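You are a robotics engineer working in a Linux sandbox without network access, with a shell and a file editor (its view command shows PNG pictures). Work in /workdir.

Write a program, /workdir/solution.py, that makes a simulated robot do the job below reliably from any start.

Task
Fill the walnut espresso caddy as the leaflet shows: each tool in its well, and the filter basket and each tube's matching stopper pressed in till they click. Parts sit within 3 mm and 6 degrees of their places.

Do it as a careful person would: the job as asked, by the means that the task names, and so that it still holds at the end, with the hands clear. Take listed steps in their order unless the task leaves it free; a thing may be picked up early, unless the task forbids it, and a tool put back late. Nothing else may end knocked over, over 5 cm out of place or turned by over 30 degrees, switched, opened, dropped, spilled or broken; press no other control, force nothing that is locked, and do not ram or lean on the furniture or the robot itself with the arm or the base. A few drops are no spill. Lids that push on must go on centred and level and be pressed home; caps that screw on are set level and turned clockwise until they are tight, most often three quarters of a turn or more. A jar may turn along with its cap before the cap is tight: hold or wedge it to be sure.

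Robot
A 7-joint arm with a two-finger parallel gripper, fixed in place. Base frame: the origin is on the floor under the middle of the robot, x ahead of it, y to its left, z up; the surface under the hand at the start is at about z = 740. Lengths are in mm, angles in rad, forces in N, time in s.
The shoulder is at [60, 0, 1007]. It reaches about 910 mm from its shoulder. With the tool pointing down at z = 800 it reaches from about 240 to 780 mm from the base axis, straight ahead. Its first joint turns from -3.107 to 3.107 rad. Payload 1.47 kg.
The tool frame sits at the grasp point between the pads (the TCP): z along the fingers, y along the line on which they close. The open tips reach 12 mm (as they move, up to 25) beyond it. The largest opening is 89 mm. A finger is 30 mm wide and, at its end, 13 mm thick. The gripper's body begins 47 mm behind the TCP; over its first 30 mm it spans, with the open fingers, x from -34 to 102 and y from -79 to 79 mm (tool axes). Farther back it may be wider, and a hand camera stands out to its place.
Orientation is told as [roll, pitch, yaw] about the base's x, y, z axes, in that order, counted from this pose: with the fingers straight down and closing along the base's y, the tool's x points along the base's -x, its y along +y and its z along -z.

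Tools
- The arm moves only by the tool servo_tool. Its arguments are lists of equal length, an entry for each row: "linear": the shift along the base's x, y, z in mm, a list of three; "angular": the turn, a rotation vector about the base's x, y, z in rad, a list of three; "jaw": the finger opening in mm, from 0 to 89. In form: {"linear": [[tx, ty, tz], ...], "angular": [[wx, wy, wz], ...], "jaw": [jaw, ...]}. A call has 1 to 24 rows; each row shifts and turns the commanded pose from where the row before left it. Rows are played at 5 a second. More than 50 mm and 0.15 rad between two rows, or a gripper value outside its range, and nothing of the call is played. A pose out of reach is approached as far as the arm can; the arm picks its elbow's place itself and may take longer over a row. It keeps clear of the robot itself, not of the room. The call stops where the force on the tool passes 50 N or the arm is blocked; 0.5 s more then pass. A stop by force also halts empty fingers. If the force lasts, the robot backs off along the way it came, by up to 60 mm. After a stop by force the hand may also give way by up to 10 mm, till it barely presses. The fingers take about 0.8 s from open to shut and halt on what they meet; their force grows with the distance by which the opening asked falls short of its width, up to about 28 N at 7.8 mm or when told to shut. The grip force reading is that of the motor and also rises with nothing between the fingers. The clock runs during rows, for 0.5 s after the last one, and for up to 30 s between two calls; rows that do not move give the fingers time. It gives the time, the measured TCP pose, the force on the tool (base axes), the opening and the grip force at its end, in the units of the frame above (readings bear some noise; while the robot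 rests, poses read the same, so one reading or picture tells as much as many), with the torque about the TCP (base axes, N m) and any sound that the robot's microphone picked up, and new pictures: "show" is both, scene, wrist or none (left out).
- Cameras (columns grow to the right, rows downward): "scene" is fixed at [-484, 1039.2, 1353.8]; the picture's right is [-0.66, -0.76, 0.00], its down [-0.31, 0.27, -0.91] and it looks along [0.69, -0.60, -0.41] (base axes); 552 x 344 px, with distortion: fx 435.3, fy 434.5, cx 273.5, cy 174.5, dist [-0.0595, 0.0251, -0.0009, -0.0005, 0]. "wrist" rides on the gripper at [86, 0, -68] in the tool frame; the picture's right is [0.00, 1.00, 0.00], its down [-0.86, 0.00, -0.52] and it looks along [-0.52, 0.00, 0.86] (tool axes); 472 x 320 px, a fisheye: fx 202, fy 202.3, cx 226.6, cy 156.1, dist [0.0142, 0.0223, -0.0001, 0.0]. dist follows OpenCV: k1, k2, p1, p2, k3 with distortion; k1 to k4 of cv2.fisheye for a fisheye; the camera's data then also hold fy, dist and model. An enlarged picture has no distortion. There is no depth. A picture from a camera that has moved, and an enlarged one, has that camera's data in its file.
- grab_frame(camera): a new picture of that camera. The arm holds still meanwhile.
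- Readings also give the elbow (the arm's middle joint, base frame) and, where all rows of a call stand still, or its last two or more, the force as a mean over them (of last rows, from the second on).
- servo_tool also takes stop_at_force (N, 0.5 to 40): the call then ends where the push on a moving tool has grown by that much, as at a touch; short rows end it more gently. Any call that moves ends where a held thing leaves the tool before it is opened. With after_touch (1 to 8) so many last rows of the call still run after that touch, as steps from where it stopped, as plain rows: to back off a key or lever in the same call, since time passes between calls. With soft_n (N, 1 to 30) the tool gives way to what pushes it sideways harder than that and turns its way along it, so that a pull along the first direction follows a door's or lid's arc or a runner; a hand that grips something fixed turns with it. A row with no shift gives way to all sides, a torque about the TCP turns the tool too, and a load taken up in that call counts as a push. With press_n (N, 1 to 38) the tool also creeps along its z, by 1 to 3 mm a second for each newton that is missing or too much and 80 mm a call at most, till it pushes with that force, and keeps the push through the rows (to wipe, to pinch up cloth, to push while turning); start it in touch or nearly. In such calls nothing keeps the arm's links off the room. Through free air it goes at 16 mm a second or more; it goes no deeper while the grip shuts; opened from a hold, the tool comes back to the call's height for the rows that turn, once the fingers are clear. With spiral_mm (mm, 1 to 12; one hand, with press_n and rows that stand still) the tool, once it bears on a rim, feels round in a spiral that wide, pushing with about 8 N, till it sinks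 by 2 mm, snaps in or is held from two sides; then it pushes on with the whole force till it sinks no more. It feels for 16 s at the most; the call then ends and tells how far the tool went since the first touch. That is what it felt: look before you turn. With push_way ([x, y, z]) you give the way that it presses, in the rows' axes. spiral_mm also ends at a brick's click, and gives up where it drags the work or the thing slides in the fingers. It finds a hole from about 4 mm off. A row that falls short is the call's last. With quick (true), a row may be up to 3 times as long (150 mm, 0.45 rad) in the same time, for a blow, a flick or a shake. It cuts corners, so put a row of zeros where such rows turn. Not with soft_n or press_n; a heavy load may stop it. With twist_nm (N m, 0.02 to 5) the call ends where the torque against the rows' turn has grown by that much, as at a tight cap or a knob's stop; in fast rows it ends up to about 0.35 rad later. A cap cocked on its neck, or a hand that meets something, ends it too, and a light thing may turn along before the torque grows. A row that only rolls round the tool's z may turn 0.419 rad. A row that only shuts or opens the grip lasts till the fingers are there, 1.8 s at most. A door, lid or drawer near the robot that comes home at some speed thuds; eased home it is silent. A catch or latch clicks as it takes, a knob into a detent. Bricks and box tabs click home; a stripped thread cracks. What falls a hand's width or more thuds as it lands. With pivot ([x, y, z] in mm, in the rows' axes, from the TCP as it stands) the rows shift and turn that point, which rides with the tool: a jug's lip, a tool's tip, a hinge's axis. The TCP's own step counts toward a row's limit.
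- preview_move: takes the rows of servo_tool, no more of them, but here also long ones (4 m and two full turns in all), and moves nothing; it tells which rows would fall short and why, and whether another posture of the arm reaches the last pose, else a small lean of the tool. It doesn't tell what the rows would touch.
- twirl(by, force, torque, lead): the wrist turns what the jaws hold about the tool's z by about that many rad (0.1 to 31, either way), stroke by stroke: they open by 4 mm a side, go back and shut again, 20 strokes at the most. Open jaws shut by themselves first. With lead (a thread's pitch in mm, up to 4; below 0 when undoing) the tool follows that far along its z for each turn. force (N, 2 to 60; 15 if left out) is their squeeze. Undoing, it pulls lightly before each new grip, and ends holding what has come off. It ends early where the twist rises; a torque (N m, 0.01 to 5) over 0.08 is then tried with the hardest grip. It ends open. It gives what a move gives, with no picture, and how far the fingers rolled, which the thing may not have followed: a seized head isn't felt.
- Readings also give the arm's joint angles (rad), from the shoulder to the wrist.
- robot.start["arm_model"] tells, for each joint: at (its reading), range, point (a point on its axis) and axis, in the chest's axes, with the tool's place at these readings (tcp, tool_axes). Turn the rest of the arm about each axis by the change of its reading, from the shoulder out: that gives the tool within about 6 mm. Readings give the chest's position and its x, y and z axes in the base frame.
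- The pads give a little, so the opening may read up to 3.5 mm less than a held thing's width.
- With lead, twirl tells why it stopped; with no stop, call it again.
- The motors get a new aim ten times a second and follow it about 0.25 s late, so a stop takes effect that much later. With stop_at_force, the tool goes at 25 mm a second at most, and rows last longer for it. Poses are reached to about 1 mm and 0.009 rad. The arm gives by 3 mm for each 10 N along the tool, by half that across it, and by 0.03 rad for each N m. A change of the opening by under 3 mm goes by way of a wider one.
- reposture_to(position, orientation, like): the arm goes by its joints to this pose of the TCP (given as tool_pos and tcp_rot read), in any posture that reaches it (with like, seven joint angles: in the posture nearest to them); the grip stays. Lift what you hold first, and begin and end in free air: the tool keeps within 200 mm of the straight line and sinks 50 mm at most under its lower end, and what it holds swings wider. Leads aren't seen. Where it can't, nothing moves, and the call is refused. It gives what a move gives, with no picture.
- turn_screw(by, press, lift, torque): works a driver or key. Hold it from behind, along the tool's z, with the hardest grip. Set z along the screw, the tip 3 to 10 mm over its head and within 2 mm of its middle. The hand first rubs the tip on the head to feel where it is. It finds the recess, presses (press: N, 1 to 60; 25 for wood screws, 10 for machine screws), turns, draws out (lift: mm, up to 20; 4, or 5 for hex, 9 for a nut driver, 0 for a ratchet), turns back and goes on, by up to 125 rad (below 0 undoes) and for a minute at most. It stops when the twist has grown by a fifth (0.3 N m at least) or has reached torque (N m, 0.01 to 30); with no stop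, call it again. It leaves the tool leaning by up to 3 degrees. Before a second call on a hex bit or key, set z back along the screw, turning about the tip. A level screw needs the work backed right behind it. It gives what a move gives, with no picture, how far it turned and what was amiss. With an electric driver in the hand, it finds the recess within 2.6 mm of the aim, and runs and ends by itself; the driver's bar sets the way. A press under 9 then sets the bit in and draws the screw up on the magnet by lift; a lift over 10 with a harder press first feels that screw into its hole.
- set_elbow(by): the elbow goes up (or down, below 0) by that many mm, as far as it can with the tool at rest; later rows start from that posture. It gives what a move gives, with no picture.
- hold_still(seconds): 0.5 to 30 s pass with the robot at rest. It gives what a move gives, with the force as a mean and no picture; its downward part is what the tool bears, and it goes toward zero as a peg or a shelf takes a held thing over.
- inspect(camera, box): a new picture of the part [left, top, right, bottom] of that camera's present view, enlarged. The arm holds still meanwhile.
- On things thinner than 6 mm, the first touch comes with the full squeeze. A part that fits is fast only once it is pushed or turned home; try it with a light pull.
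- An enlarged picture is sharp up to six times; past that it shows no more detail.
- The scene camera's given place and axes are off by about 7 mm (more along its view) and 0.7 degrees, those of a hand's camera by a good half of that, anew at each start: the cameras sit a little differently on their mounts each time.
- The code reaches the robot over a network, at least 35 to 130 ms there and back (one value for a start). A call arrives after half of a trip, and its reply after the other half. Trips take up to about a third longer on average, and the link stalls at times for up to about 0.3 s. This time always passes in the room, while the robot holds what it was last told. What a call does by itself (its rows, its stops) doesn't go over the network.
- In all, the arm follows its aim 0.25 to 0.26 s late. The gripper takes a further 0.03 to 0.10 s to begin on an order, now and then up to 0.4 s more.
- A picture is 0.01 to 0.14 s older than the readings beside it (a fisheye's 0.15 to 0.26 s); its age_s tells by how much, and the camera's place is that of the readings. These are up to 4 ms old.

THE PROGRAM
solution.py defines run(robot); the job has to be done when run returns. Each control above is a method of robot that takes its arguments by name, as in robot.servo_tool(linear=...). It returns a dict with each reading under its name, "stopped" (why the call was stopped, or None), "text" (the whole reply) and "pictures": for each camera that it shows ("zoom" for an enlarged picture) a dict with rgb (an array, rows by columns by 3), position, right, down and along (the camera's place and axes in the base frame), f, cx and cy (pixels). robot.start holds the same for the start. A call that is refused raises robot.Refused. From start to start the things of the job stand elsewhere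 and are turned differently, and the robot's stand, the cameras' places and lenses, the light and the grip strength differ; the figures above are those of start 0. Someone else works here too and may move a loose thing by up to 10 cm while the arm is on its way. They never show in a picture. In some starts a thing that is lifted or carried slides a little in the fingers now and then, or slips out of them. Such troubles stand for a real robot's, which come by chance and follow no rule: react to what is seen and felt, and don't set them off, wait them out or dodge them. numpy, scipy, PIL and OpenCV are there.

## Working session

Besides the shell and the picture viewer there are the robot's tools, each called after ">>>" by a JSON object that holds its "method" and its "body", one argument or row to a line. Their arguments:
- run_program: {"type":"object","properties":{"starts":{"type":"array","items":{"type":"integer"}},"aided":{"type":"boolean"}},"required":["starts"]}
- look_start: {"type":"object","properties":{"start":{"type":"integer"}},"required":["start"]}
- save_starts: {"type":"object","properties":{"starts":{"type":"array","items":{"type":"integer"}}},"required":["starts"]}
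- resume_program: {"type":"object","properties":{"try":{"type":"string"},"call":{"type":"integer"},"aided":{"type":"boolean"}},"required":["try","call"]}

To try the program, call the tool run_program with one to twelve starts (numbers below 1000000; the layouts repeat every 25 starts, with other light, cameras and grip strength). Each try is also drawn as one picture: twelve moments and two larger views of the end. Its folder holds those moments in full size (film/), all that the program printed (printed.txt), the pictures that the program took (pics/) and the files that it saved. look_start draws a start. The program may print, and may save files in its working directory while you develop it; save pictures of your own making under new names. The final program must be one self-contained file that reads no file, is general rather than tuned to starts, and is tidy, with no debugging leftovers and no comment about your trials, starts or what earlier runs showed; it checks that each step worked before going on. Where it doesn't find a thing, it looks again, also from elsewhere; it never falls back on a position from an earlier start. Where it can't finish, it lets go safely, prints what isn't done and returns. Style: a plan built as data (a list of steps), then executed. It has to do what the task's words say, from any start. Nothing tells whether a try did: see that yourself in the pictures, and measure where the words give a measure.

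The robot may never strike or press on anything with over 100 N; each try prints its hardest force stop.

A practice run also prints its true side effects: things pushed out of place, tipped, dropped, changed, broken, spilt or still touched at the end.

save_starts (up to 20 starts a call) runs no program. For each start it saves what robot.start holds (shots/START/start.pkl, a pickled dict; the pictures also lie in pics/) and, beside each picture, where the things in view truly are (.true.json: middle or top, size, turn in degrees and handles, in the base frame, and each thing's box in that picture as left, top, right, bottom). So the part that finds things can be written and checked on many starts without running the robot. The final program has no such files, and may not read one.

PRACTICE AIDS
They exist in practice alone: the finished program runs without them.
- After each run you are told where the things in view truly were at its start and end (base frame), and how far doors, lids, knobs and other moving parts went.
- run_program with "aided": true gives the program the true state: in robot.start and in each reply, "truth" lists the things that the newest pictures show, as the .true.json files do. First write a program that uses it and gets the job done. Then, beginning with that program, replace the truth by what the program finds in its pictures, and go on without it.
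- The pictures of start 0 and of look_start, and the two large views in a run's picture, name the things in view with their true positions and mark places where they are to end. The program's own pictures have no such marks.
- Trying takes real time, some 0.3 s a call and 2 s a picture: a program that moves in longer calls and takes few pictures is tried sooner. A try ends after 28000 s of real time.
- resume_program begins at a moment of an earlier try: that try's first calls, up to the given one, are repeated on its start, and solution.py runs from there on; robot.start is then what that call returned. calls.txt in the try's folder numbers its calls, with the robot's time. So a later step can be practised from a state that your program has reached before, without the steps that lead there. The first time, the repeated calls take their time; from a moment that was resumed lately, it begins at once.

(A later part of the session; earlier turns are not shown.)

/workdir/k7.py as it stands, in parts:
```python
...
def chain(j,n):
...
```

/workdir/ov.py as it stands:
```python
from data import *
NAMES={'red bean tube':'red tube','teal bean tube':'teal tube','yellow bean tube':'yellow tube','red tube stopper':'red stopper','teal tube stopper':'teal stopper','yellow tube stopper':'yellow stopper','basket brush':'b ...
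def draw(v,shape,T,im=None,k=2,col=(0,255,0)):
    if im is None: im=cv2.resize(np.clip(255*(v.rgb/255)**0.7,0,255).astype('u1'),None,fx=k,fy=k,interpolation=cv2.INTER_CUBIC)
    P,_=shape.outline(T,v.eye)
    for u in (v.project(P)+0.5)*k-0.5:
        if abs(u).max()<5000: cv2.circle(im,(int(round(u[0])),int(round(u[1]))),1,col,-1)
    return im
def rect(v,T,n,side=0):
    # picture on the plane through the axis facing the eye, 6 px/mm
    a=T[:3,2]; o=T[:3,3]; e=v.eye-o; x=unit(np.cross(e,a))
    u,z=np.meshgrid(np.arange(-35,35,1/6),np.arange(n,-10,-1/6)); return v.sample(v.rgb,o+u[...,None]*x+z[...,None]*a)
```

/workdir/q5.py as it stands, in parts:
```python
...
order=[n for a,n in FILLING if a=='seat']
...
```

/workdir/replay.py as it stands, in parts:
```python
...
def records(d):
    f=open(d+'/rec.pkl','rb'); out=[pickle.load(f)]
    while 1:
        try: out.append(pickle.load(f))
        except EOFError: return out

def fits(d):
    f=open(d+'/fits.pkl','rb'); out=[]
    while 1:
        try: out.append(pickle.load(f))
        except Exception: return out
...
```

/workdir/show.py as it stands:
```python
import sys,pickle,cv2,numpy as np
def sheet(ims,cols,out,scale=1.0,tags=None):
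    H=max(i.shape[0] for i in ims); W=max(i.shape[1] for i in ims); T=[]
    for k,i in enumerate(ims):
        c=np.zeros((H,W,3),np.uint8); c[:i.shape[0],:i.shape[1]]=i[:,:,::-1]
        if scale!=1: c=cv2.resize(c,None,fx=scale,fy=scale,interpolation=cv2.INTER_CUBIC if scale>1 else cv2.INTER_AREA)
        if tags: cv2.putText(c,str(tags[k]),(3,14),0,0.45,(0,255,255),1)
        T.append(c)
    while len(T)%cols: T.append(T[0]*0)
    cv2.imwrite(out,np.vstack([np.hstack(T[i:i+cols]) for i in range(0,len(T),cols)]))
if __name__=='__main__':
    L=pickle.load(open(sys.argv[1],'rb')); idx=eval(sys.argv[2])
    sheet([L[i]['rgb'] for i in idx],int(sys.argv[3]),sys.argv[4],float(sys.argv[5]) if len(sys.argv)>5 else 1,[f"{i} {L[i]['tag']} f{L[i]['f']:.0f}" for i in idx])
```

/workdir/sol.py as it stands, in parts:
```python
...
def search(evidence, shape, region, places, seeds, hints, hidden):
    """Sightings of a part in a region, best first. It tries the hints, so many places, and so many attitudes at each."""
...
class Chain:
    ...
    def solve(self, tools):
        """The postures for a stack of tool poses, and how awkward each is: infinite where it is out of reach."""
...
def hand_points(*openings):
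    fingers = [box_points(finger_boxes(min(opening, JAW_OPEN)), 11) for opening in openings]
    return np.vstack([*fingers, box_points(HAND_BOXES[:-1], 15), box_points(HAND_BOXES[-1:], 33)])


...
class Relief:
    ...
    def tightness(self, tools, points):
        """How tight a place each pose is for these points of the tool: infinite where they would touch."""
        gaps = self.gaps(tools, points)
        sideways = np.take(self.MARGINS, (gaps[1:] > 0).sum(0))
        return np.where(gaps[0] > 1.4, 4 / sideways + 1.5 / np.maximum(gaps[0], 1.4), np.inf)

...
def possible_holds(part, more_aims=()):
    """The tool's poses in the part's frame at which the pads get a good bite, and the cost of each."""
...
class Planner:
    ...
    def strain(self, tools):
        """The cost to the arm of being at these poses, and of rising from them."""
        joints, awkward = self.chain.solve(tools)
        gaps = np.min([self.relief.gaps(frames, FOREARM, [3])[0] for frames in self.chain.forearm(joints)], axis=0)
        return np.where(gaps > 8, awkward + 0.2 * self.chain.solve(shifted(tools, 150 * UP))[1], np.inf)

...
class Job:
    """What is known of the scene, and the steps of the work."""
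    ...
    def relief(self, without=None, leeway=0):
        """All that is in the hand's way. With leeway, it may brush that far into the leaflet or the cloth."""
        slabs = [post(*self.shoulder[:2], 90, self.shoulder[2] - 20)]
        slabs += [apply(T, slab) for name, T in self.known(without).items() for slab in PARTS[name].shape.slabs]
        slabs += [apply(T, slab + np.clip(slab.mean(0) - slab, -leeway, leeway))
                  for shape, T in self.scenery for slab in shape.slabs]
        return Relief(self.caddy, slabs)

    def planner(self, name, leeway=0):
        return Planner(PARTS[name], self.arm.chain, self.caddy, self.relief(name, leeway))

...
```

```bash
cd /workdir; cat dev.py dev2.py build.py replay.py m1.py q5.py; ls runs | tail -30
```

```text
# ======== development tracing
import pickle as _pk, time as _tm, traceback as _tb, sys as _sys
np.set_printoptions(suppress=True, linewidth=200, precision=1)
_S = dict(n=0, t=_tm.time(), clock=0, f=None, truth=None)
def L(*a):
    print('%4d %4.0f %4.0f' % (_S['n'], _S['clock'], _tm.time() - _S['t']), *a, file=_S['f'], flush=True)
class Tap:
    def __init__(s, robot, rec):
        s._r, s.start, s.Refused, s._f = robot, robot.start, robot.Refused, rec and open('rec.pkl', 'wb')
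        if rec: _pk.dump(robot.start, s._f)
    def __getattr__(s, name):
        def f(**k):
            _S['n'] += 1
            if _S['n'] > 2000: raise SystemExit('too many calls')
            try: r = getattr(s._r, name)(**k)
            except s.Refused as e:
                L('REFUSED', name, str(e)[:200])
                if s._f: _pk.dump((name, k, str(e)), s._f)
                raise
            _S['clock'] = r.get('clock', _S['clock']); _S['truth'] = r.get('truth', _S['truth'])
            if s._f:
                c = dict(r); c['pictures'] = {n: {a: b for a, b in p.items() if a != 'rgb'} for n, p in r.get('pictures', {}).items()}
                _pk.dump((name, k, c), s._f); s._f.flush()
            if r.get('stopped') and 'as much as was asked' not in r['stopped']: L('   STOP', name, r['stopped'][:110])
            if r.get('heard'): L('   HEARD', r['heard'])
            return r
        return f
def _wrap(owner, name, after):
    get = owner.get if isinstance(owner, dict) else lambda n: getattr(owner, n)
    old = get(name)
    def new(*a, **k):
        r = old(*a, **k); after(r, *a, **k); return r
    if isinstance(owner, dict): owner[name] = new
    else: setattr(owner, name, new)
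def _loc(j, T): return '%s t%.1f' % ((inverse(j.caddy) @ T)[:3, 3], np.degrees(angle(T[:3, 2], UP)))
def _sg(s): return 'c%.2f e%.2f' % (s.colour, s.edges)
def _tilt(t): return np.degrees(angle(t[:3, 2], -UP))
_wrap(globals(), 'fit_caddy', lambda r, v, c, *a, **k: L('   caddy', len(v), (inverse(c) @ r[0])[:3, 3], 'yaw %.2f' % np.degrees(difference(c, r[0])[1][2]), 'sup %.2f' % (r[1] or 0), 'z %.1f' % r[0][2, 3]))
_wrap(globals(), 'find_scenery', lambda r, v, c: L('scenery', [(inverse(c) @ T)[:2, 3] for _, T in r]))
_wrap(globals(), 'fit_held', lambda r, v, p, h, hid: L('   held', 'c e%.2f' % r[1], 'dmid', apply(inverse(v.tool) @ r[0], p.shape.middle) - apply(inverse(h), p.shape.middle), 'drot', np.degrees(difference(inverse(h), inverse(v.tool) @ r[0])[1]), 'w', v.opening))
_wrap(Job, 'seek', lambda r, j, n, e, *a, **k: L('  seek', n, len(e.views), *([_loc(j, r[0].pose), _sg(r[0])] + ['| next %.0f %s' % (gap(PARTS[n].shape, s.pose, r[0].pose), _sg(s)) for s in r if gap(PARTS[n].shape, s.pose, r[0].pose) > 4][:1] if r else ['none'])))
def _rc(r, j, n, e):
    d = inverse(j.known()[n]) @ r.pose; m = PARTS[n].shape.middle
    if len(e.views) != 2 or r.merit < 0.5 or PARTS[n].sits(j.caddy, j.known()[n]): L('  recheck', n, len(e.views), _sg(r), apply(d, m) - m, 't%.1f' % np.degrees(angle(d[:3, 2], UP)))
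_wrap(Job, 'recheck', _rc)
_wrap(Planner, 'pick', lambda r, p, T, sh: L('  plan b%.0f tilt %.0f tight %.1f' % (_tilt(r[0]), _tilt(r[1]), p.relief.tightness(r[1][None], hand_points(*p.part.taking))[0]), r[0][:3, 3]))
_wrap(Job, 'release', lambda r, j, T: L('  release', _loc(j, T)))
_wrap(Job, 'clear_beside', lambda r, j, n: L('CLEARED', n))
_wrap(Job, 'seat', lambda r, j, n: L('SEATED', n))
_wrap(Job, 'press', lambda r, j, n: L('PRESSED', n))
_wrap(Arm, 'feel_in', lambda r, a, f: L('   SPIRAL'))
_wrap(Job, 'insert', lambda r, j, g: L('   insert', r, difference(g, j.arm.tool)[0], 'tilt %.0f' % _tilt(g), 'F', j.arm.force))
_wrap(Arm, 'look', lambda r, a, *x: setattr(r, 'n', _S['n']))
def _fit(kind, name, views, T, extra=None):
    _pk.dump(dict(kind=kind, name=name, views=[(v.n, v.tool, v.opening) for v in views], T=T, mount=views[0].camera.mount, white=views[0].camera.white, extra=extra), _S['fits']); _S['fits'].flush()
_wrap(globals(), 'fit_held', lambda r, v, p, h, hid: _fit('held', p.kind, [v], r[0], h))
_wrap(globals(), 'fit_caddy', lambda r, v, c, *a, **k: _fit('caddy', 'caddy', v, r[0]))
_wrap(Job, 'recheck', lambda r, j, n, e: _fit('recheck', PARTS[n].kind, e.views, r.pose, (j.caddy, j.known()[n])))
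_wrap(Job, 'seek', lambda r, j, n, e, *a, **k: r and _fit('seek', PARTS[n].kind, e.views, r[0].pose, j.caddy))
_old_init = Trouble.__init__
def _ti(s, *a): L('TROUBLE', *a); _old_init(s, *a)
Trouble.__init__ = _ti
_run = run
def run(robot, rec=True):
    _S['f'] = open('trace.txt', 'w') if rec else _sys.stdout
    _S['fits'] = open('fits.pkl' if rec else robot.d + '/fits.pkl', 'wb')
    try: _run(Tap(robot, rec))
    except Exception:
        L(_tb.format_exc()); raise
    L('END')

# ======== test drops
_dr = dict(rng=None, done=set())
_put = Job.put
def _put2(j, seat=True):
    a = j.arm
    if _dr['rng'] is None: _dr['rng'] = np.random.default_rng(int(abs(a.tool[:3, 3]).sum() * 100))
    rng, name = _dr['rng'], j.held
    if name in _dr['done'] or rng.random() > (0.1 if 'stopper' in name else 0.4):
        _dr['done'].add(name); return _put(j, seat)
    _dr['done'].add(name)
    u = rng.choice([0, rng.random(), rng.random(), 1])
    def swing(goal, joints, splits=3):
        del a.swing
        if u: q = a.joints + u * (joints - a.joints); a.swing(a.chain.forward(q[None])[0][0], q)
        L('DROP', name, 'u%.2f' % u, _loc(j, a.tool @ inverse(j.hold)))
        a.grip(PARTS[name].width + 6); a.call('hold_still', seconds=1.5); a.grip(0)
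        raise Trouble('dropped for a test')
    a.swing = swing
    return _put(j, seat)
Job.put = _put2
import glob,sys
src=''.join(open(f).read() for f in sorted(glob.glob('/workdir/src/*.py'))).rstrip()+'\n'
open('/workdir/sol.py','w').write(src)
if len(sys.argv)>1:
    extra=''.join(open(f).read() for f in sys.argv[1:] if f!='clean')
    open('/workdir/solution.py','w').write(src+extra)
# replay.py RUNDIR : runs the recorded solution.py (or current build with 'new') against the recorded replies
import sys,pickle,cv2,numpy as np,glob
import functools
@functools.lru_cache(None)
def picmap(d):
    calls=[i for i,r in enumerate(records(d)) if i and r[0]=='inspect']
    return dict(zip(calls,sorted((f[:-4] for f in glob.glob(d+'/pics/*_zoom.png')),key=lambda f:int(f.split('/')[-1].split('_')[0]))))
class Done(BaseException): pass
class Replay:
    class Refused(Exception): pass
    def __init__(s,d,upto=10**9):
        s.d=d; s.f=open(d+'/rec.pkl','rb'); s.start=pickle.load(s.f); s.n=0; s.upto=upto
    def __getattr__(s,name):
        def f(**k):
            s.n+=1
            if s.n>s.upto: raise Done
            try: nm,kk,r=pickle.load(s.f)
            except EOFError: raise Done
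            if nm!=name: print('DIVERGED',s.n,nm,name); raise Done
            if isinstance(r,str): raise s.Refused(r)
            for c,p in r['pictures'].items(): p['rgb']=cv2.imread(picmap(s.d)[s.n]+'.png')[:,:,::-1].copy()
            return r
        return f
def records(d):
    f=open(d+'/rec.pkl','rb'); out=[pickle.load(f)]
    while 1:
        try: out.append(pickle.load(f))
        except EOFError: return out

def fits(d):
    f=open(d+'/fits.pkl','rb'); out=[]
    while 1:
        try: out.append(pickle.load(f))
        except Exception: return out
def views(d,fit,sol):
    import json
    class Cam: mount=fit['mount']; white=fit['white']
    V=[]
    for n,tool,op in fit['views']:
        p=json.load(open(picmap(d)[n]+'.json')); p['rgb']=cv2.imread(picmap(d)[n]+'.png')[:,:,::-1].copy()
        v=sol.View(p,tool,op,Cam); v.rgb=p['rgb'].astype('f4'); v.n=n; V.append(v)
    return V
if __name__=='__main__':
    import solution
    try: solution.run(Replay(sys.argv[1],int(sys.argv[2])),False)
    except Done: pass
# m1.py RUNDIR "[call,...]" [cols] : overlays of the (last) part fit made at these calls
import sys,sol,numpy as np,cv2
from replay import *
from show import sheet
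def draw(v,shape,T,k=2,size=460,pad=60):
    im=cv2.resize(np.clip(255*(v.rgb/255)**0.7,0,255).astype('u1'),None,fx=k,fy=k,interpolation=cv2.INTER_CUBIC)
    P,_=shape.outline(T,v.eye); U=(v.project(P)+0.5)*k-0.5
    for u in U:
        if abs(u).max()<5000: cv2.circle(im,(int(round(u[0])),int(round(u[1]))),1,(0,255,0),-1)
    m=(U.min(0)+U.max(0))/2; h=np.ptp(U,axis=0).max()/2+pad
    lo=np.clip(m-h,0,im.shape[0]-50).astype(int); hi=np.maximum(m+h,lo+50).astype(int); im=im[lo[1]:hi[1],lo[0]:hi[0]]
    s=size/max(im.shape[:2]); im=cv2.resize(im,None,fx=s,fy=s,interpolation=cv2.INTER_AREA if s<1 else cv2.INTER_CUBIC)
    cv2.putText(im,str(v.n),(3,14),0,0.5,(255,255,0)); return im
if __name__=='__main__':
    ims=[]
    for s,calls in eval(sys.argv[1]):
        d=glob.glob(f'runs/*_start{s}')[-1]; F=fits(d)
        for c in calls:
            name=None
            if isinstance(c,tuple): c,name=c
            c=max(k for k in picmap(d) if k<=c)
            fs=[f for f in F if f['kind']!='caddy' and c in [v[0] for v in f['views']] and name in (None,f['name'])]
            if not fs: im=cv2.imread(picmap(d)[c]+'.png')[:,:,::-1].copy(); cv2.putText(im,str(c),(3,14),0,0.5,(255,255,0)); ims.append(im); continue
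            f=fs[0]; v=[v for v in views(d,f,sol) if v.n==c][0]
            ims.append(draw(v,sol.SHAPES[f['name']],f['T']))
    sheet(ims,int(sys.argv[2]) if len(sys.argv)>2 else 3,'v/a.png')
from sol import *
import sol,time
from replay import *
from k4 import FR
np.set_printoptions(precision=1,linewidth=200,suppress=True)
order=[n for a,n in FILLING if a=='seat']
def mk(d,cad,seated):
    j=Job(FR); j.caddy=cad; j.seated=set(seated); return j
def show(j,r): return ' | '.join('%s t%.0f c%.2f e%.2f m%.2f'%((inverse(j.caddy)@s.pose)[:3,3],np.degrees(angle(s.pose[:3,2],UP)),s.colour,s.edges,s.merit) for s in r[:2])
def redo(s,name,lo,hi,upto=None,**kw):
    d=glob.glob(f'runs/*_start{s}')[-1]; k=0
    for f in fits(d):
        if f['kind']=='seek' and f['name']==PARTS[name].kind and lo<=f['views'][-1][0]<=hi:
            j=mk(d,f['extra'],order[:order.index(upto or name)]); V=views(d,f,sol); t=time.time()
            x,y,_=apply(inverse(j.caddy)@f['T'],PARTS[name].shape.patch)
            if len(V)>2: r=j.seek(name,j.evidence(V,j.known()),((-560, 480), (-150, 400)),6,3); kind='survey'
            elif V[0].focal>330: r=j.seek(name,j.evidence(V),((x-30,x+30),(y-30,y+30)),2,4,**kw); kind='close'
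            else: r=j.seek(name,j.evidence(V,j.known()),((x-140,x+140),(y-140,y+140)),3,3); kind='wide'
            print(s,name,V[-1].n,kind,'%.0f'%V[0].focal,show(j,r),'%.1fs'%(time.time()-t))
if __name__=='__main__':
    redo(253,'teal tube',110,195); redo(263,'teal tube',110,195); redo(245,'brush',446,530); redo(255,'yellow stopper',280,300)
017_start277
017_start278
017_start279
017_start280
017_start281
017_start282
017_start283
017_start284
017_start285
017_start286
018_start287
018_start289
018_start290
018_start292
018_start294
018_start296
018_start298
018_start299
019_start312
019_start313
019_start314
019_start315
019_start316
019_start317
019_start318
019_start319
019_start320
019_start321
019_start322
019_start323
```

```bash
cd /workdir; awk '$1>=505 && $1<=640' runs/019_start323/trace.txt | cut -c1-170 | head -90; echo ------; awk '$1>=670' runs/019_start316/trace.txt | cut -c1-170 | head -50; sed -n 680,712p runs/019_start316/calls.txt | cut -c1-200
```

```text
 505  878 1403   recheck leveller 1 c0.95 e0.66 [ 0.9 -1.  -1.2] t0.4
 510  888 1413    held c e0.73 dmid [-0. -0. -0.] drot [-0. -0. -0.] w 56.5
 515  901 1428    held c e0.63 dmid [-0. -0.  0.] drot [-0. -0. -0.] w 56.5
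 515  901 1429    caddy 1 [-0.1  0.5  0. ] yaw 0.13 sup 0.75 z 780.5
 517  908 1434    insert True [-0.9  0.   0.7] tilt 0 F [ 0.6 -0.3 -3.3]
 518  908 1435   release [-56. -35. -12.] t0.0
 527  922 1452    caddy 2 [-0.3 -0.7  0. ] yaw -0.13 sup 0.66 z 780.5
 527  922 1454   recheck leveller 2 c0.14 e0.71 [0.2 0.8 1.2] t0.5
 527  922 1454 SEATED leveller
 535  932 1478   seek portafilter 2 [335.4  72.  -30.3] t0.6 c0.57 e0.55 | next 69 c0.60 e0.38
 535  932 1489   plan b0 tilt 1 tight 0.3 [-68.   -0.   40.5]
 540  946 1498   recheck portafilter 1 c0.38 e0.45 [-0.5  0.5 -1.4] t2.2
 545  956 1511    held c e0.49 dmid [ 0.  0. -0.] drot [-0. -0. -0.] w 22.7
 550  965 1525    held c e0.47 dmid [ 0. -0.  0.] drot [-0.  0.  0.] w 22.7
 550  965 1526    caddy 1 [1.  0.4 0. ] yaw 1.15 sup 0.00 z 780.5
 554  977 1538    STOP servo_tool stopped in row 6: it sank and bears again, or is held from two sides; the commanded pose is now the measured o
 556  979 1540    SPIRAL
 556  979 1540    insert True [ 1.5 -1.4  3.7] tilt 0 F [-0.6 -0.4 -0.1]
 557  980 1541   release [118. -35. -10.] t0.0
 566  993 1556    caddy 2 [-1.4 -0.4  0. ] yaw -1.06 sup 0.61 z 780.5
 566  993 1559   recheck portafilter 2 c-0.00 e0.41 [ 2.4 -0.9  3.4] t5.6
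 566  993 1571   seek portafilter 2 [123.4 -29.8  -2.3] t4.9 c-0.03 e0.53 | next 70 c-0.00 e0.36
 566  993 1581   seek portafilter 2 [123.2 -30.9  -2.7] t3.7 c-0.04 e0.52 | next 70 c-0.03 e0.41
 574 1014 1611   seek portafilter 2 [123.3 -29.5  -1.6] t5.9 c-0.07 e0.52 | next 70 c-0.04 e0.35
 574 1014 1627   seek portafilter 2 [123.  -32.   -2.8] t3.0 c-0.05 e0.51 | next 69 c-0.04 e0.41
 582 1035 1654   seek portafilter 2 [123.3 -29.6  -1.6] t6.1 c0.00 e0.53 | next 70 c0.00 e0.36
 582 1035 1661   seek portafilter 2 [123.2 -30.5  -2.2] t5.1 c0.01 e0.53 | next 68 c0.00 e0.41
 618 1081 1712   recheck basket 12 c0.93 e0.48 [-0.2  0.7 -0.4] t4.3
 618 1081 1735   seek portafilter 12 [-111.  -126.5   -4.2] t176.1 c-0.01 e0.18 | next 10 c-0.02 e0.18
 618 1081 1751   seek portafilter 12 [122.7 -29.9  -2.5] t4.6 c0.04 e0.58 | next 68 c0.03 e0.42
 626 1110 1778   seek portafilter 2 [123.3 -29.7  -1.7] t5.9 c-0.06 e0.53 | next 70 c-0.04 e0.37
 626 1110 1784   seek portafilter 2 [123.2 -31.3  -2.6] t3.8 c0.00 e0.51 | next 71 c-0.00 e0.40
 634 1129 1805   seek portafilter 2 [123.2 -29.8  -1.4] t5.3 c-0.05 e0.51 | next 70 c-0.03 e0.36
 634 1129 1810   seek portafilter 2 [123.1 -31.8  -2.1] t3.2 c-0.02 e0.51 | next 71 c0.03 e0.41
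------
 672 1224 1884    caddy 2 [-0.3  0.   0. ] yaw -0.02 sup 0.78 z 781.4
 672 1224 1885   recheck leveller 2 c0.16 e0.80 [ 0.2 -0.3  0.8] t0.5
 672 1224 1885 SEATED leveller
 680 1232 1899   seek portafilter 2 [400.1  87.2 -28.5] t5.4 c0.59 e0.66 | next 68 c0.53 e0.46
 680 1232 1904   plan b25 tilt 29 tight 0.8 [-73.8  -7.4  43.4]
 685 1250 1912   recheck portafilter 1 c0.62 e0.62 [ 0.4  0.3 -0.8] t0.1
 690 1260 1921    held c e0.71 dmid [ 0. -0.  0.] drot [-0.  0.  0.] w 22.7
 691 1264 1926    HEARD thud
 692 1265 1926    STOP reposture_to the held thing left the tool; the commanded pose is now the measured one
 692 1265 1926 TROUBLE the held thing left the tool; the commanded pose is now the measured one
 694 1267 1927   release [400.3  87.7 -26.9] t5.5
 702 1275 1941   seek portafilter 2 [439.8 163.6 -41. ] t3.9 c0.71 e0.45 | next 10 c0.54 e0.31
 710 1287 1956   seek portafilter 2 [443.8 172.1 -34.6] t18.3 c0.68 e0.37 | next 68 c0.63 e0.36
 710 1287 1960 TROUBLE the hand cannot get at it
 718 1301 1975   seek portafilter 2 [444.1 173.5 -34.3] t20.9 c0.71 e0.39 | next 251 c0.73 e0.47
 718 1301 1980 TROUBLE the hand cannot get at it
 718 1301 1980 CLEARED portafilter
 726 1315 1997   seek portafilter 2 [444.  172.7 -35.2] t21.1 c0.73 e0.40 | next 69 c0.64 e0.36
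 726 1315 2003 TROUBLE the hand cannot get at it
 734 1331 2020   seek portafilter 2 [443.9 172.5 -34.7] t20.3 c0.72 e0.38 | next 68 c0.64 e0.34
 734 1331 2025 TROUBLE the hand cannot get at it
 734 1331 2025 CLEARED portafilter
 742 1346 2041   seek portafilter 2 [443.8 173.1 -35.1] t20.4 c0.73 e0.38 | next 252 c0.64 e0.46
 742 1346 2047 TROUBLE the hand cannot get at it
 750 1362 2064   seek portafilter 2 [443.7 171.9 -34.8] t16.3 c0.62 e0.38 | next 252 c0.61 e0.46
 750 1362 2070 TROUBLE the hand cannot get at it
 750 1362 2070 CLEARED portafilter
 758 1379 2089   seek portafilter 2 [443.7 172.  -35.6] t17.7 c0.72 e0.38 | next 252 c0.62 e0.45
 758 1379 2096 TROUBLE the hand cannot get at it
 766 1395 2114   seek portafilter 2 [443.6 172.2 -35.3] t17.5 c0.73 e0.38 | next 69 c0.71 e0.35
 766 1395 2114 TROUBLE it could not be seated
 766 1395 2114 TROUBLE the portafilter is not in place
 766 1395 2114 TROUBLE it is not in its seat
 778 1422 2134    caddy 4 [ 0.2 -0.2  0. ] yaw -0.01 sup 0.72 z 781.4
 778 1422 2135   recheck brush 4 c-0.07 e0.59 [-0.1  0.5  1. ] t0.3
 778 1422 2135   recheck cup 4 c0.01 e0.55 [0.  0.8 0.4] t0.6
 778 1422 2136   recheck inner glass 4 c-0.09 e0.63 [ 0.8 -0.1  0.4] t0.1
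 778 1422 2136   recheck leveller 4 c0.13 e0.62 [-0.4  0.2  0.8] t1.8
 778 1422 2136   recheck outer glass 4 c0.21 e0.65 [ 0.5 -0.4  0.3] t0.3
 778 1422 2136   recheck red stopper 4 c0.63 e0.76 [-0.3  0.3  0.8] t1.1
 778 1422 2137   recheck red tube 4 c-0.53 e0.45 [-0.4  0.4  0.6] t0.6
 778 1422 2137   recheck tamper 4 c0.25 e0.67 [-0.6 -0.2  1.1] t0.1
 778 1422 2137   recheck teal stopper 4 c0.40 e0.65 [-0.3 -0.9  0.7] t0.6
 778 1422 2138   recheck teal tube 4 c-0.37 e0.50 [-0.3 -0.7  0.1] t0.1
 778 1422 2138   recheck yellow stopper 4 c0.37 e0.72 [-0.1  0.4  0.8] t1.0
 778 1422 2139   recheck yellow tube 4 c-0.47 e0.46 [-0.2  0.7  0.6] t0.6
 786 1435 2154   seek portafilter 2 [443.6 172.8 -35.4] t18.2 c0.73 e0.38 | next 252 c0.63 e0.46
 786 1435 2157 TROUBLE the hand cannot get at it
 786 1435 2157 CLEARED portafilter
 794 1448 2171   seek portafilter 2 [443.4 172.  -35.7] t17.5 c0.76 e0.38 | next 252 c0.64 e0.43
680 1241.9 s servo_tool
681 1244.5 s reposture_to
682 1248.6 s servo_tool
683 1249.7 s hold_still
684 1249.8 s inspect
685 1255.8 s servo_tool
686 1257.0 s servo_tool
687 1258.6 s servo_tool
688 1259.7 s hold_still
689 1259.8 s inspect
690 1264.4 s servo_tool
691 1265.2 s reposture_to
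692 1266.2 s hold_still
693 1267.4 s servo_tool
694 1270.3 s reposture_to
695 1271.4 s hold_still
696 1271.8 s inspect
697 1271.8 s inspect
698 1274.1 s reposture_to
699 1275.2 s hold_still
700 1275.3 s inspect
701 1275.4 s inspect
702 1281.8 s reposture_to
703 1282.9 s hold_still
704 1283.0 s inspect
705 1283.1 s inspect
706 1285.8 s reposture_to
707 1287.0 s hold_still
708 1287.0 s inspect
709 1287.2 s inspect
710 1296.4 s reposture_to
711 1297.5 s hold_still
712 1297.6 s inspect
```

```bash
cd /workdir; python3 m1.py "[(316,[678,679,684,689,700,709])]" 3; ls runs/019_start316 runs/019_start316/film; grep -n "portafilter" runs/019_start316/trace.txt | head -8 | cut -c1-160
```

```text
runs/019_start316:
calls.txt
film
film.png
fits.pkl
pics
printed.txt
rec.pkl
solution.py
trace.txt

runs/019_start316/film:
00_0s.png
01_43s.png
02_111s.png
03_167s.png
04_250s.png
05_348s.png
06_545s.png
07_757s.png
08_989s.png
09_1161s.png
10_1357s.png
11_1566s.png
12:  54   77  316   seek portafilter 12 [399.9  88.1 -28. ] t5.5 c0.52 e0.63 | next 68 c0.43 e0.47
133: 460  824 1324   recheck portafilter 12 c0.65 e0.60 [-0.  -0.3 -0.6] t1.2
201: 680 1232 1899   seek portafilter 2 [400.1  87.2 -28.5] t5.4 c0.59 e0.66 | next 68 c0.53 e0.46
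203: 685 1250 1912   recheck portafilter 1 c0.62 e0.62 [ 0.4  0.3 -0.8] t0.1
209: 702 1275 1941   seek portafilter 2 [439.8 163.6 -41. ] t3.9 c0.71 e0.45 | next 10 c0.54 e0.31
210: 710 1287 1956   seek portafilter 2 [443.8 172.1 -34.6] t18.3 c0.68 e0.37 | next 68 c0.63 e0.36
212: 718 1301 1975   seek portafilter 2 [444.1 173.5 -34.3] t20.9 c0.71 e0.39 | next 251 c0.73 e0.47
214: 718 1301 1980 CLEARED portafilter
```

View /workdir/v/a.png

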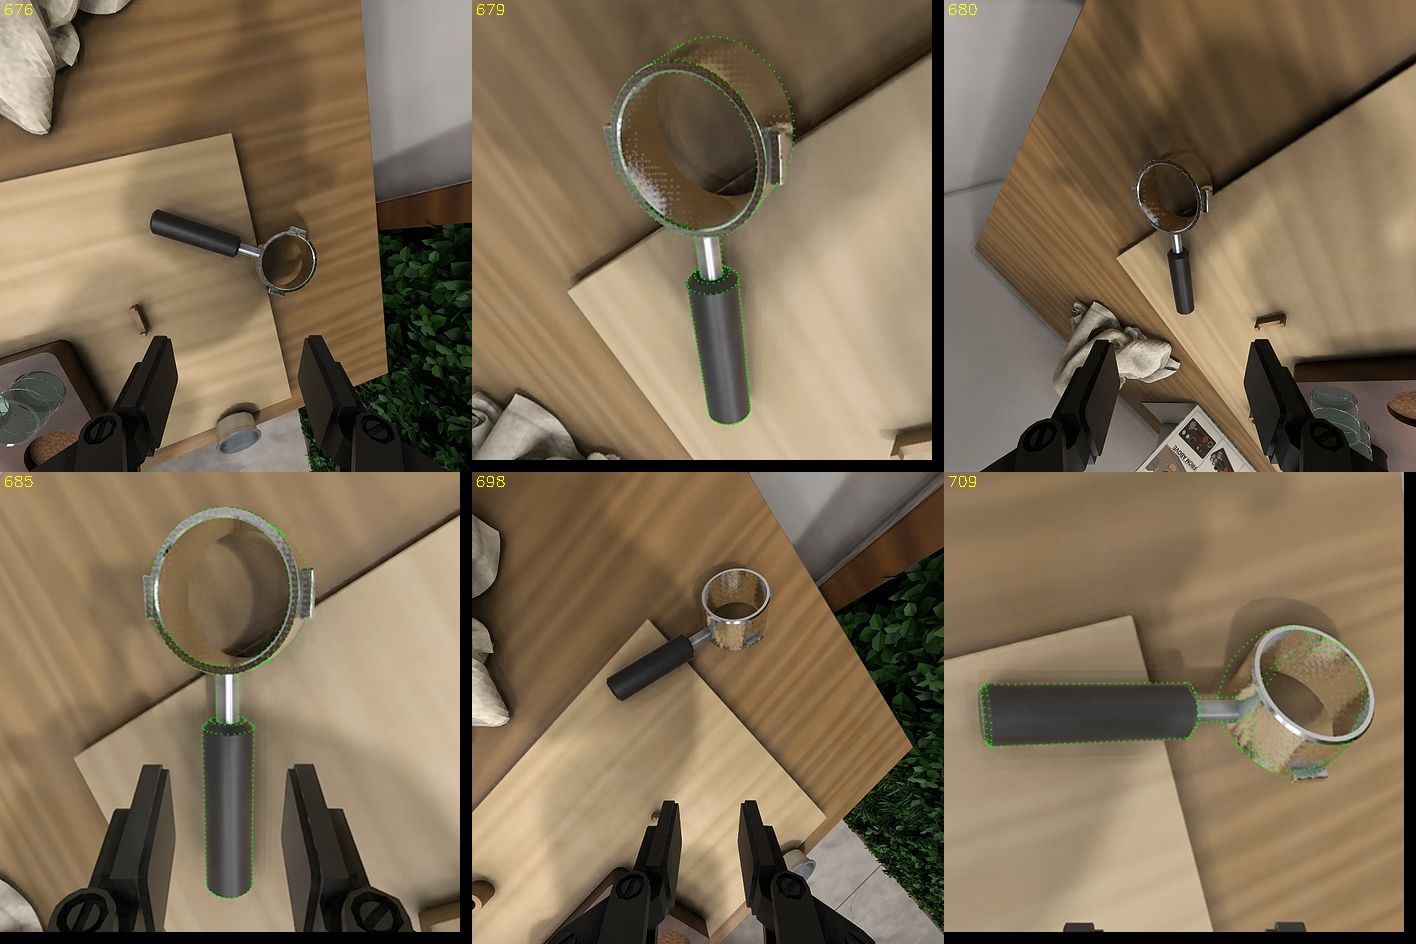

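```bash
cd /workdir; cat k4.py | head -30; cat > r1.py <<'E'
from q5 import *
d=glob.glob('runs/019_start316')[-1]
F=[f for f in fits(d) if f['kind']=='seek' and f['name']=='portafilter' and f['views'][-1][0]>=700]
R=records(d)
class Rb: start=R[0]
for f in F[:4]:
    j=Job(Rb); j.caddy=f['extra']; j.seated=set(order[:order.index('portafilter')])
    T=f['T']; print(T[:3,3], 'x',T[:3,0]*100,'y',T[:3,1]*100,'caddy',j.caddy[:3,3],np.degrees(np.arctan2(j.caddy[1,0],j.caddy[0,0])))
    p=j.planner('portafilter'); part=p.part
    holds,costs=possible_holds(part)
    tools=T@holds
    tilt=np.arccos(-tools[:,2,2]); slant=tools[:,2,1]
    ok=(tilt<1.1)&(abs(slant)<0.45)
    t=p.relief.tightness(tools,hand_points(*part.taking))
    jo,aw=j.arm.chain.solve(tools)
    st=p.strain(tools)
    print(len(holds),ok.sum(),(ok&np.isfinite(t)).sum(),(ok&np.isfinite(aw)).sum(),(ok&np.isfinite(aw)&np.isfinite(t)).sum(),(ok&np.isfinite(st)&np.isfinite(t)).sum())
    for i in np.flatnonzero(ok&np.isfinite(t))[::12]: print('   ',np.degrees(tilt[i]).round(), tools[i,:3,3], tools[i,:3,2]*10, jo[i]*10, aw[i], st[i])
E
python3 r1.py
```

```text
from ov import *
ALL=pickle.load(open('v/all.pkl','rb'))
class FR:
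    Refused=Exception
    start=pickle.load(open('shots/0/start.pkl','rb'))
def job(s):
    f=f'v/scen{s}.pkl'
    if not os.path.exists(f):
        L,cam,V,C=load(s); S=[v for v in V if v.tag in('cal','survey')]; cam.white=board_colour(S,C).astype('f4')
        pickle.dump((C,[(sh is LEAFLET,T) for sh,T in find_scenery(S,C)]),open(f,'wb'))
    C,sc=pickle.load(open(f,'rb'))
    j=Job(FR); j.caddy=C; j.scenery=[(LEAFLET if a else CLOTH,T) for a,T in sc]; g=['inner glass','outer glass']
    for n,T in ALL[s]:
        n=g.pop(0) if n=='glass' else n; j.loose[n]=steadied(PARTS[n].shape,T)
    return j
if __name__=='__main__':
  ims=[]
  for s in eval(sys.argv[1]):
    j=job(s); R=j.relief(); m=R.maps[0][420:1120,200:1250]
    im=cv2.applyColorMap(np.uint8(np.clip((m+42)*2,0,255)),cv2.COLORMAP_TURBO)[:,:,::-1].copy()
    sh=apply(inverse(R.frame),j.shoulder)[:2]-(200,420)
    cv2.circle(im,tuple(sh.astype(int)),715,(255,255,255),1)
    for n,T in j.loose.items():
        if T[2,2]<0.8: p=apply(inverse(R.frame)@T,[0,0,PARTS[n].shape.height])[:2]-(200,420); cv2.circle(im,tuple(p.astype(int)),5,(255,255,255),-1)
    ims.append(im[::-1])
  sheet(ims,2,'v/a.png',0.7,eval(sys.argv[1]))
[965.  -66.1 740.4] x [ 50.9 -86.    0.6] y [85.9 50.8 -6.7] caddy [538.1 128.6 781.4] -44.93066441228897
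2086 849 74 0 0 0
    49.0 [946.4 -18.  778.8] [-6.   4.6 -6.5] [-1.5 14.4  0.7  2.   2.  20.3 11.3] inf inf
    30.0 [939.6 -17.2 785.9] [-3.   4.  -8.7] [-1.4 14.3  0.7  2.2  2.  17.8  9.6] inf inf
    4.0 [925.5   6.  780.3] [ -0.5  -0.4 -10. ] [ 0.2 14.2 -0.1  2.9 -0.2 14.9 10.6] inf inf
    45.0 [922.3  11.7 783.2] [ 3.2 -6.4 -7. ] [ 2.7 14.8 -3.8  4.1 -3.6 10.7 13.7] inf inf
    4.0 [932.6  -6.  780.3] [ -0.5  -0.4 -10. ] [  0.   14.2  -0.1   2.8  -0.2  14.9 -21. ] inf inf
    33.0 [932.8 -20.1 783.3] [-0.5  5.5 -8.3] [ -1.9  14.5   1.2   2.8   3.3  15.5 -23.8] inf inf
    49.0 [949.2 -20.  781.8] [-6.   4.6 -6.5] [ -1.5  14.3   0.7   2.    2.   20.3 -20.1] inf inf
[973.8 -63.  746.7] x [ 51.6 -85.5   4.7] y [80.7 50.3 31. ] caddy [538.1 128.6 781.4] -44.93066441228897
2086 557 114 0 0 0
    42.0 [940.4 -20.3 781.9] [-3.7  5.6 -7.4] [-1.9 14.5  1.   2.1  2.8 18.6  9.2] inf inf
    27.0 [939.  -17.6 788.8] [-2.6  3.8 -8.9] [-1.3 14.3  0.7  2.3  1.9 17.5  9.4] inf inf
    3.0 [932.2  -6.7 780.8] [ -0.   -0.6 -10. ] [ 0.1 14.2 -0.1  2.9 -0.3 14.3 10.4] inf inf
    33.0 [925.4   5.  787.6] [ 2.5 -4.8 -8.4] [ 1.5 14.4 -2.7  3.7 -2.3 11.5 12.8] inf inf
    43.0 [916.9  18.9 782.6] [ 3.3 -5.9 -7.3] [ 2.5 14.6 -3.2  4.2 -3.8 10.7 13.8] inf inf
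    43.0 [924.1   6.9 783.3] [ 3.3 -5.9 -7.3] [  2.5  14.7  -3.7   4.1  -3.1  10.5 -18. ] inf inf
    33.0 [925.9   4.1 785.9] [ 2.5 -4.8 -8.4] [  1.5  14.4  -2.8   3.7  -2.1  11.4 -18.6] inf inf
    3.0 [925.    5.2 780.1] [ -0.   -0.6 -10. ] [  0.2  14.2  -0.1   3.   -0.3  14.3 -20.9] inf inf
    32.0 [932.3 -19.6 784.3] [-0.1  5.3 -8.5] [ -1.9  14.5   1.2   2.8   3.2  15.1 -24. ] inf inf
    42.0 [941.8 -22.5 784.9] [-3.7  5.6 -7.4] [ -1.9  14.5   1.    2.1   2.8  18.7 -22.3] inf inf
[975.1 -62.2 747. ] x [ 51.7 -85.4   5.1] y [79.1 50.  35.4] caddy [538.1 128.6 781.4] -44.93066441228897
2086 557 108 0 0 0
    42.0 [940.7 -21.5 783.2] [-3.4  5.8 -7.4] [-2.  14.5  1.   2.1  2.9 18.4  8.9] inf inf
    27.0 [931.1  -5.9 787.9] [-2.3  4.  -8.9] [-1.3 14.3  0.7  2.4  2.1 17.1  9.3] inf inf
    3.0 [924.6   5.1 779.8] [  0.4  -0.4 -10. ] [ 0.2 14.2 -0.1  3.1 -0.2 13.8 10.5] inf inf
    33.0 [917.5  16.7 786.5] [ 2.9 -4.6 -8.4] [ 3.6 12.9 -5.5  7.8  0.4  8.7 12.3] inf inf
    48.0 [922.    9.3 782.8] [ 3.9 -6.3 -6.7] [ 2.1 14.4 -2.1  4.7 -6.1 10.1 15.2] inf inf
    43.0 [916.3  18.7 782.2] [ 3.6 -5.8 -7.3] [  2.2  14.5  -2.5   4.4  -4.6  10.3 -17.1] inf inf
    33.0 [918.   15.8 784.8] [ 2.9 -4.6 -8.4] [  3.3  13.5  -5.4   6.4   0.4   9.4 -19.2] inf inf
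    12.0 [933.9 -10.3 780.1] [-1.   1.9 -9.8] [ -0.7  14.2   0.4   2.7   1.   15.5 -21.8] inf inf
    33.0 [931.7 -22.  787.1] [ 0.3  5.5 -8.3] [ -2.   14.5   1.3   2.9   3.4  14.8 -24.4] inf inf
[974.4 -62.7 746.1] x [ 51.3 -85.8   4. ] y [79.4 49.1 35.8] caddy [538.1 128.6 781.4] -44.93066441228897
2086 557 103 0 0 0
    43.0 [940.3 -22.2 782.8] [-3.4  5.9 -7.3] [-2.  14.5  1.   2.1  3.  18.4  8.9] inf inf
    28.0 [930.8  -6.6 787.7] [-2.3  4.1 -8.9] [-1.3 14.3  0.8  2.4  2.2 17.1  9.3] inf inf
    3.0 [924.3   4.6 779.7] [  0.4  -0.3 -10. ] [ 0.1 14.2 -0.1  3.1 -0.2 13.8 10.5] inf inf
    32.0 [917.2  16.1 786.6] [ 2.9 -4.5 -8.5] [ 2.2 11.9 -2.8  8.6 -2.5  8.8 13.7] inf inf
    47.0 [914.6  20.7 782.2] [ 3.9 -6.2 -6.8] [ 2.3 14.4 -2.1  4.8 -6.1 10.2 15.4] inf inf
    37.0 [924.1   4.7 784.3] [ 3.2 -5.1 -8. ] [  2.6  14.7  -4.8   4.1  -0.7  10.2 -18.8] inf inf
    17.0 [921.5   9.1 783.3] [ 1.7 -2.5 -9.5] [  0.9  14.2  -0.9   3.5  -1.5  12.3 -19.8] inf inf
    13.0 [934.2 -12.3 786.7] [-1.   2.  -9.8] [ -0.7  14.2   0.4   2.6   1.1  15.6 -21.8] inf inf
    28.0 [930.8  -6.6 787.7] [-2.3  4.1 -8.9] [ -1.3  14.3   0.8   2.4   2.2  17.1 -22.2] inf inf
```

```bash
cd /workdir; for d in runs/01[3-79]_start*; do grep -H -E "left the tool|slipped|not seen between" $d/trace.txt | grep TROUBLE | sed 's/runs\///; s/\/trace.txt//' | cut -c1-110; done; ls runs | cut -c1-3 | uniq -c
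```

```text
013_start201: 720 1202 2161 TROUBLE it is not seen between the fingers
013_start201: 725 1223 2193 TROUBLE it is not seen between the fingers
013_start209: 622 1032 1789 TROUBLE the held thing left the tool; the commanded pose is now the measured one
013_start209: 653 1084 1856 TROUBLE the held thing left the tool; the commanded pose is now the measured one
013_start213: 426  738 1338 TROUBLE it slipped out of the fingers
013_start216: 650 1078 1946 TROUBLE it slipped out of the fingers
013_start216: 962 1625 2563 TROUBLE it slipped out of the fingers
014_start210: 398  704 1319 TROUBLE it slipped out of the fingers
014_start210: 540  910 1685 TROUBLE stopped in row 1: the held thing left the tool; the commanded pose is now 
014_start222: 545  937 1697 TROUBLE it slipped out of the fingers
015_start226: 541  978 1333 TROUBLE the held thing left the tool; the commanded pose is now the measured one
016_start255: 278  486  659 TROUBLE the held thing left the tool; the commanded pose is now the measured one
016_start255: 394  699  892 TROUBLE it slipped out of the fingers
016_start264: 663 1256 1485 TROUBLE the held thing left the tool; the commanded pose is now the measured one
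019_start314: 233  454  814 TROUBLE the held thing left the tool; the commanded pose is now the measured one
019_start314: 460  863 1380 TROUBLE the held thing left the tool; the commanded pose is now the measured one
019_start315: 212  374  712 TROUBLE it slipped out of the fingers
019_start316: 414  770 1247 TROUBLE it slipped out of the fingers
019_start316: 692 1265 1926 TROUBLE the held thing left the tool; the commanded pose is now the measured one
019_start320: 574 1131 1811 TROUBLE it slipped out of the fingers
      1 002
      1 004
      1 005
      1 006
      1 007
     12 009
      1 010
      1 011
      1 012
     12 013
     12 014
     12 015
      8 016
     12 017
      8 018
     12 019
```

```bash
cd /workdir; cat m8.py o7.py
```

```text
import re,glob,sys,numpy as np
for d in sorted(glob.glob(f'runs/{sys.argv[1]}_*')):
    name=''; seq=[]
    def flush(end):
        global seq
        if seq and (any(b for b,_ in seq) or end[0]): print(d[-3:],name,' ; '.join(t for _,t in seq),'=>',end[1])
        seq=[]
    for l in open(d+'/trace.txt'):
        w=l.split(); v=lambda s:[np.array(x.split(),float) for x in re.findall(r'\[([-\d. e]+)\]',s)]
        if len(w)<4: continue
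        if w[3]=='recheck' and not seq: name=' '.join(w[4:6])
        if w[3]=='held':
            a,b=v(l); seq.append((np.linalg.norm(a)>2.2 or np.linalg.norm(b)>2.5,'%s %s%s x%.1f z%.1f r%.0f'%(w[0],w[4],w[5],a[0],a[2],b[1])))
        if w[3]=='SPIRAL': seq.append((False,'SP'))
        if w[3]=='insert': a=v(l)[0]; flush((abs(a[2])>2.5 and 'basket' not in name or np.hypot(*a[:2])>2.2,'%s %s'%(w[4],a)))
        if w[3]=='TROUBLE': flush((True,' '.join(w[4:9])))
        if w[3]=='release': flush((False,'down'))
import re,glob,sys,numpy as np
np.set_printoptions(suppress=True,linewidth=250,precision=1)
S={}
for d in sorted(g for p in sys.argv[1:] for g in glob.glob(f'runs/{p}_*')):
    Ls=open(d+'/trace.txt').read().split('\n'); nm=''
    for i,l in enumerate(Ls):
        m=re.search(r'recheck (.*) (\d+) c(\S+) e(\S+) \[(.*)\] t(\S+)',l)
        if m:
            n=m[1].split()[-1]; k=int(m[2]); o=np.array(m[5].split(),float); nm=n
            kind={1:'last',4:'review'}.get(k) or ('seated' if k==2 and 'caddy' in Ls[i-1] else None)
            if kind: S.setdefault((kind,n),[]).append((float(m[4]),float(m[4])+.5*min(float(m[3]),.5),np.hypot(*o[:2]),o[2],float(m[6])))
        m=re.search(r'held c e(\S+)',l)
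        if m: S.setdefault(('held',nm),[]).append((float(m[1]),0,0,0,0))
for k in sorted(S):
    A=np.array(S[k]); s=lambda c,r=1:' '.join('%.2f'%x if c<2 else '%.1f'%x for x in np.sort(A[:,c])[::r][:3])
    if k[0]=='held': print(*k,len(A),'e',s(0),'med %.2f'%np.median(A[:,0]))
    elif k[0]=='last': print(*k,len(A),'merit',s(1),'med %.2f'%np.median(A[:,1]),'| xy',s(2,-1))
    else: print(*k,len(A),"merit",s(1),"e",s(0),'med %.2f'%np.median(A[:,0]),'| xy',s(2,-1),'| z',s(3),'..',s(3,-1),'| t',s(4,-1))
```

```bash
cd /workdir; cat > r2.py <<'E'
import re,glob,sys,numpy as np
from replay import *
np.set_printoptions(suppress=True,linewidth=200,precision=2)
S={}
for d in sorted(g for p in ('015','016','017','019') for g in glob.glob(f'runs/{p}_*')):
    Ls=open(d+'/trace.txt').read().split('\n')
    F=[f for f in fits(d) if f['kind']=='caddy']; C=[l for l in Ls if re.search(r'^\s*\d+\s+\d+\s+\d+\s+caddy \d',l)]
    if len(F)!=len(C): print(d,len(F),len(C)); continue
    multi=[i for i,f in enumerate(F) if len(f['views'])>1]
    for i,f in enumerate(F):
        if len(f['views'])!=1: continue
        k=Ls.index(C[i]); ins=[l for l in Ls[k+1:k+6] if 'insert' in l]; rel=[l for l in Ls[k+1:k+8] if 'release' in l]
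        if not ins or not rel: continue
        v=lambda s:[np.array(x.split(),float) for x in re.findall(r'\[([-\d. e]+)\]',s)]
        off,Fo=v(ins[0]); p=v(rel[0])[0]; p4=np.r_[p,1]
        near=sorted(multi,key=lambda m:abs(m-i))[:6]
        ref=np.median([(F[m]['T']@p4)[:3] for m in near],axis=0)
        corr=(f['T']@p4)[:3]-ref
        sup=float(re.search(r'sup (\S+)',C[i])[1]); yaw=float(re.search(r'yaw (\S+)',C[i])[1])
        S.setdefault((int(p[0]),int(p[2])),[]).append(np.r_[corr[:2],off[:2],Fo[:2],sup,yaw,off[2],any('SPIRAL' in l for l in Ls[k+1:k+4])])
for k in sorted(S):
    A=np.array(S[k])
    if len(A)<10: continue
    c=A[:,:2]; F=A[:,4:6]; o=A[:,2:4]
    print(k,len(A),'corr rms',np.sqrt((c**2).sum(1).mean()).round(2),'max',np.hypot(*c.T).max().round(1),'F rms',np.sqrt((F**2).sum(1).mean()).round(2),'r(F,c) %.2f'%(((F-F.mean(0))*(c-c.mean(0))).sum()/np.sqrt(((F-F.mean(0))**2).sum()*((c-c.mean(0))**2).sum()+1e-9)),'off mean',o.mean(0),'r(o,c) %.2f'%(((o-o.mean(0))*(c-c.mean(0))).sum()/np.sqrt(((o-o.mean(0))**2).sum()*((c-c.mean(0))**2).sum()+1e-9)),'none',(A[:,6]==0).sum(),'yaw',A[:,7].std().round(2),'spiral',A[:,9].sum())
E
python3 r2.py
```

```text
(-135, -24) 42 corr rms 0.36 max 0.7 F rms 0.92 r(F,c) -0.27 off mean [0.08 0.19] r(o,c) -0.27 none 0 yaw 0.08 spiral 0.0
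(-135, 52) 43 corr rms 0.39 max 1.1 F rms 0.88 r(F,c) -0.24 off mean [0.27 0.16] r(o,c) 0.04 none 0 yaw 0.1 spiral 0.0
(-124, -12) 42 corr rms 0.56 max 2.6 F rms 0.77 r(F,c) -0.04 off mean [0.3  0.19] r(o,c) -0.11 none 0 yaw 0.1 spiral 2.0
(-95, -24) 40 corr rms 0.41 max 0.8 F rms 0.91 r(F,c) -0.06 off mean [0.13 0.13] r(o,c) -0.17 none 0 yaw 0.12 spiral 2.0
(-95, 52) 40 corr rms 0.32 max 0.7 F rms 0.92 r(F,c) -0.09 off mean [0.29 0.19] r(o,c) -0.15 none 0 yaw 0.15 spiral 0.0
(-56, -12) 43 corr rms 0.57 max 2.3 F rms 0.76 r(F,c) -0.04 off mean [-0.03 -0.04] r(o,c) -0.14 none 0 yaw 0.12 spiral 7.0
(-55, -24) 43 corr rms 0.41 max 1.0 F rms 0.72 r(F,c) 0.04 off mean [0.15 0.06] r(o,c) -0.24 none 0 yaw 0.09 spiral 0.0
(-55, 52) 43 corr rms 0.4 max 1.6 F rms 0.9 r(F,c) -0.06 off mean [0.4  0.16] r(o,c) -0.17 none 0 yaw 0.12 spiral 0.0
(-17, -24) 43 corr rms 0.4 max 1.0 F rms 0.77 r(F,c) -0.01 off mean [0.12 0.01] r(o,c) -0.37 none 0 yaw 0.09 spiral 2.0
(29, -20) 41 corr rms 0.43 max 0.9 F rms 1.19 r(F,c) 0.10 off mean [0.02 0.15] r(o,c) -0.37 none 0 yaw 0.09 spiral 6.0
(85, -16) 43 corr rms 0.44 max 2.0 F rms 2.31 r(F,c) 0.07 off mean [ 0.11 -0.04] r(o,c) -0.16 none 0 yaw 0.08 spiral 7.0
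(118, -10) 43 corr rms 0.82 max 3.3 F rms 1.85 r(F,c) 0.16 off mean [-0.22 -0.13] r(o,c) -0.19 none 2 yaw 0.26 spiral 7.0
(118, -3) 40 corr rms 0.51 max 1.4 F rms 0.72 r(F,c) 0.15 off mean [ 0.47 -0.14] r(o,c) -0.25 none 17 yaw 0.15 spiral 1.0
(134, -16) 42 corr rms 0.59 max 2.6 F rms 0.93 r(F,c) 0.02 off mean [ 0.18 -0.08] r(o,c) -0.30 none 0 yaw 0.13 spiral 3.0
```

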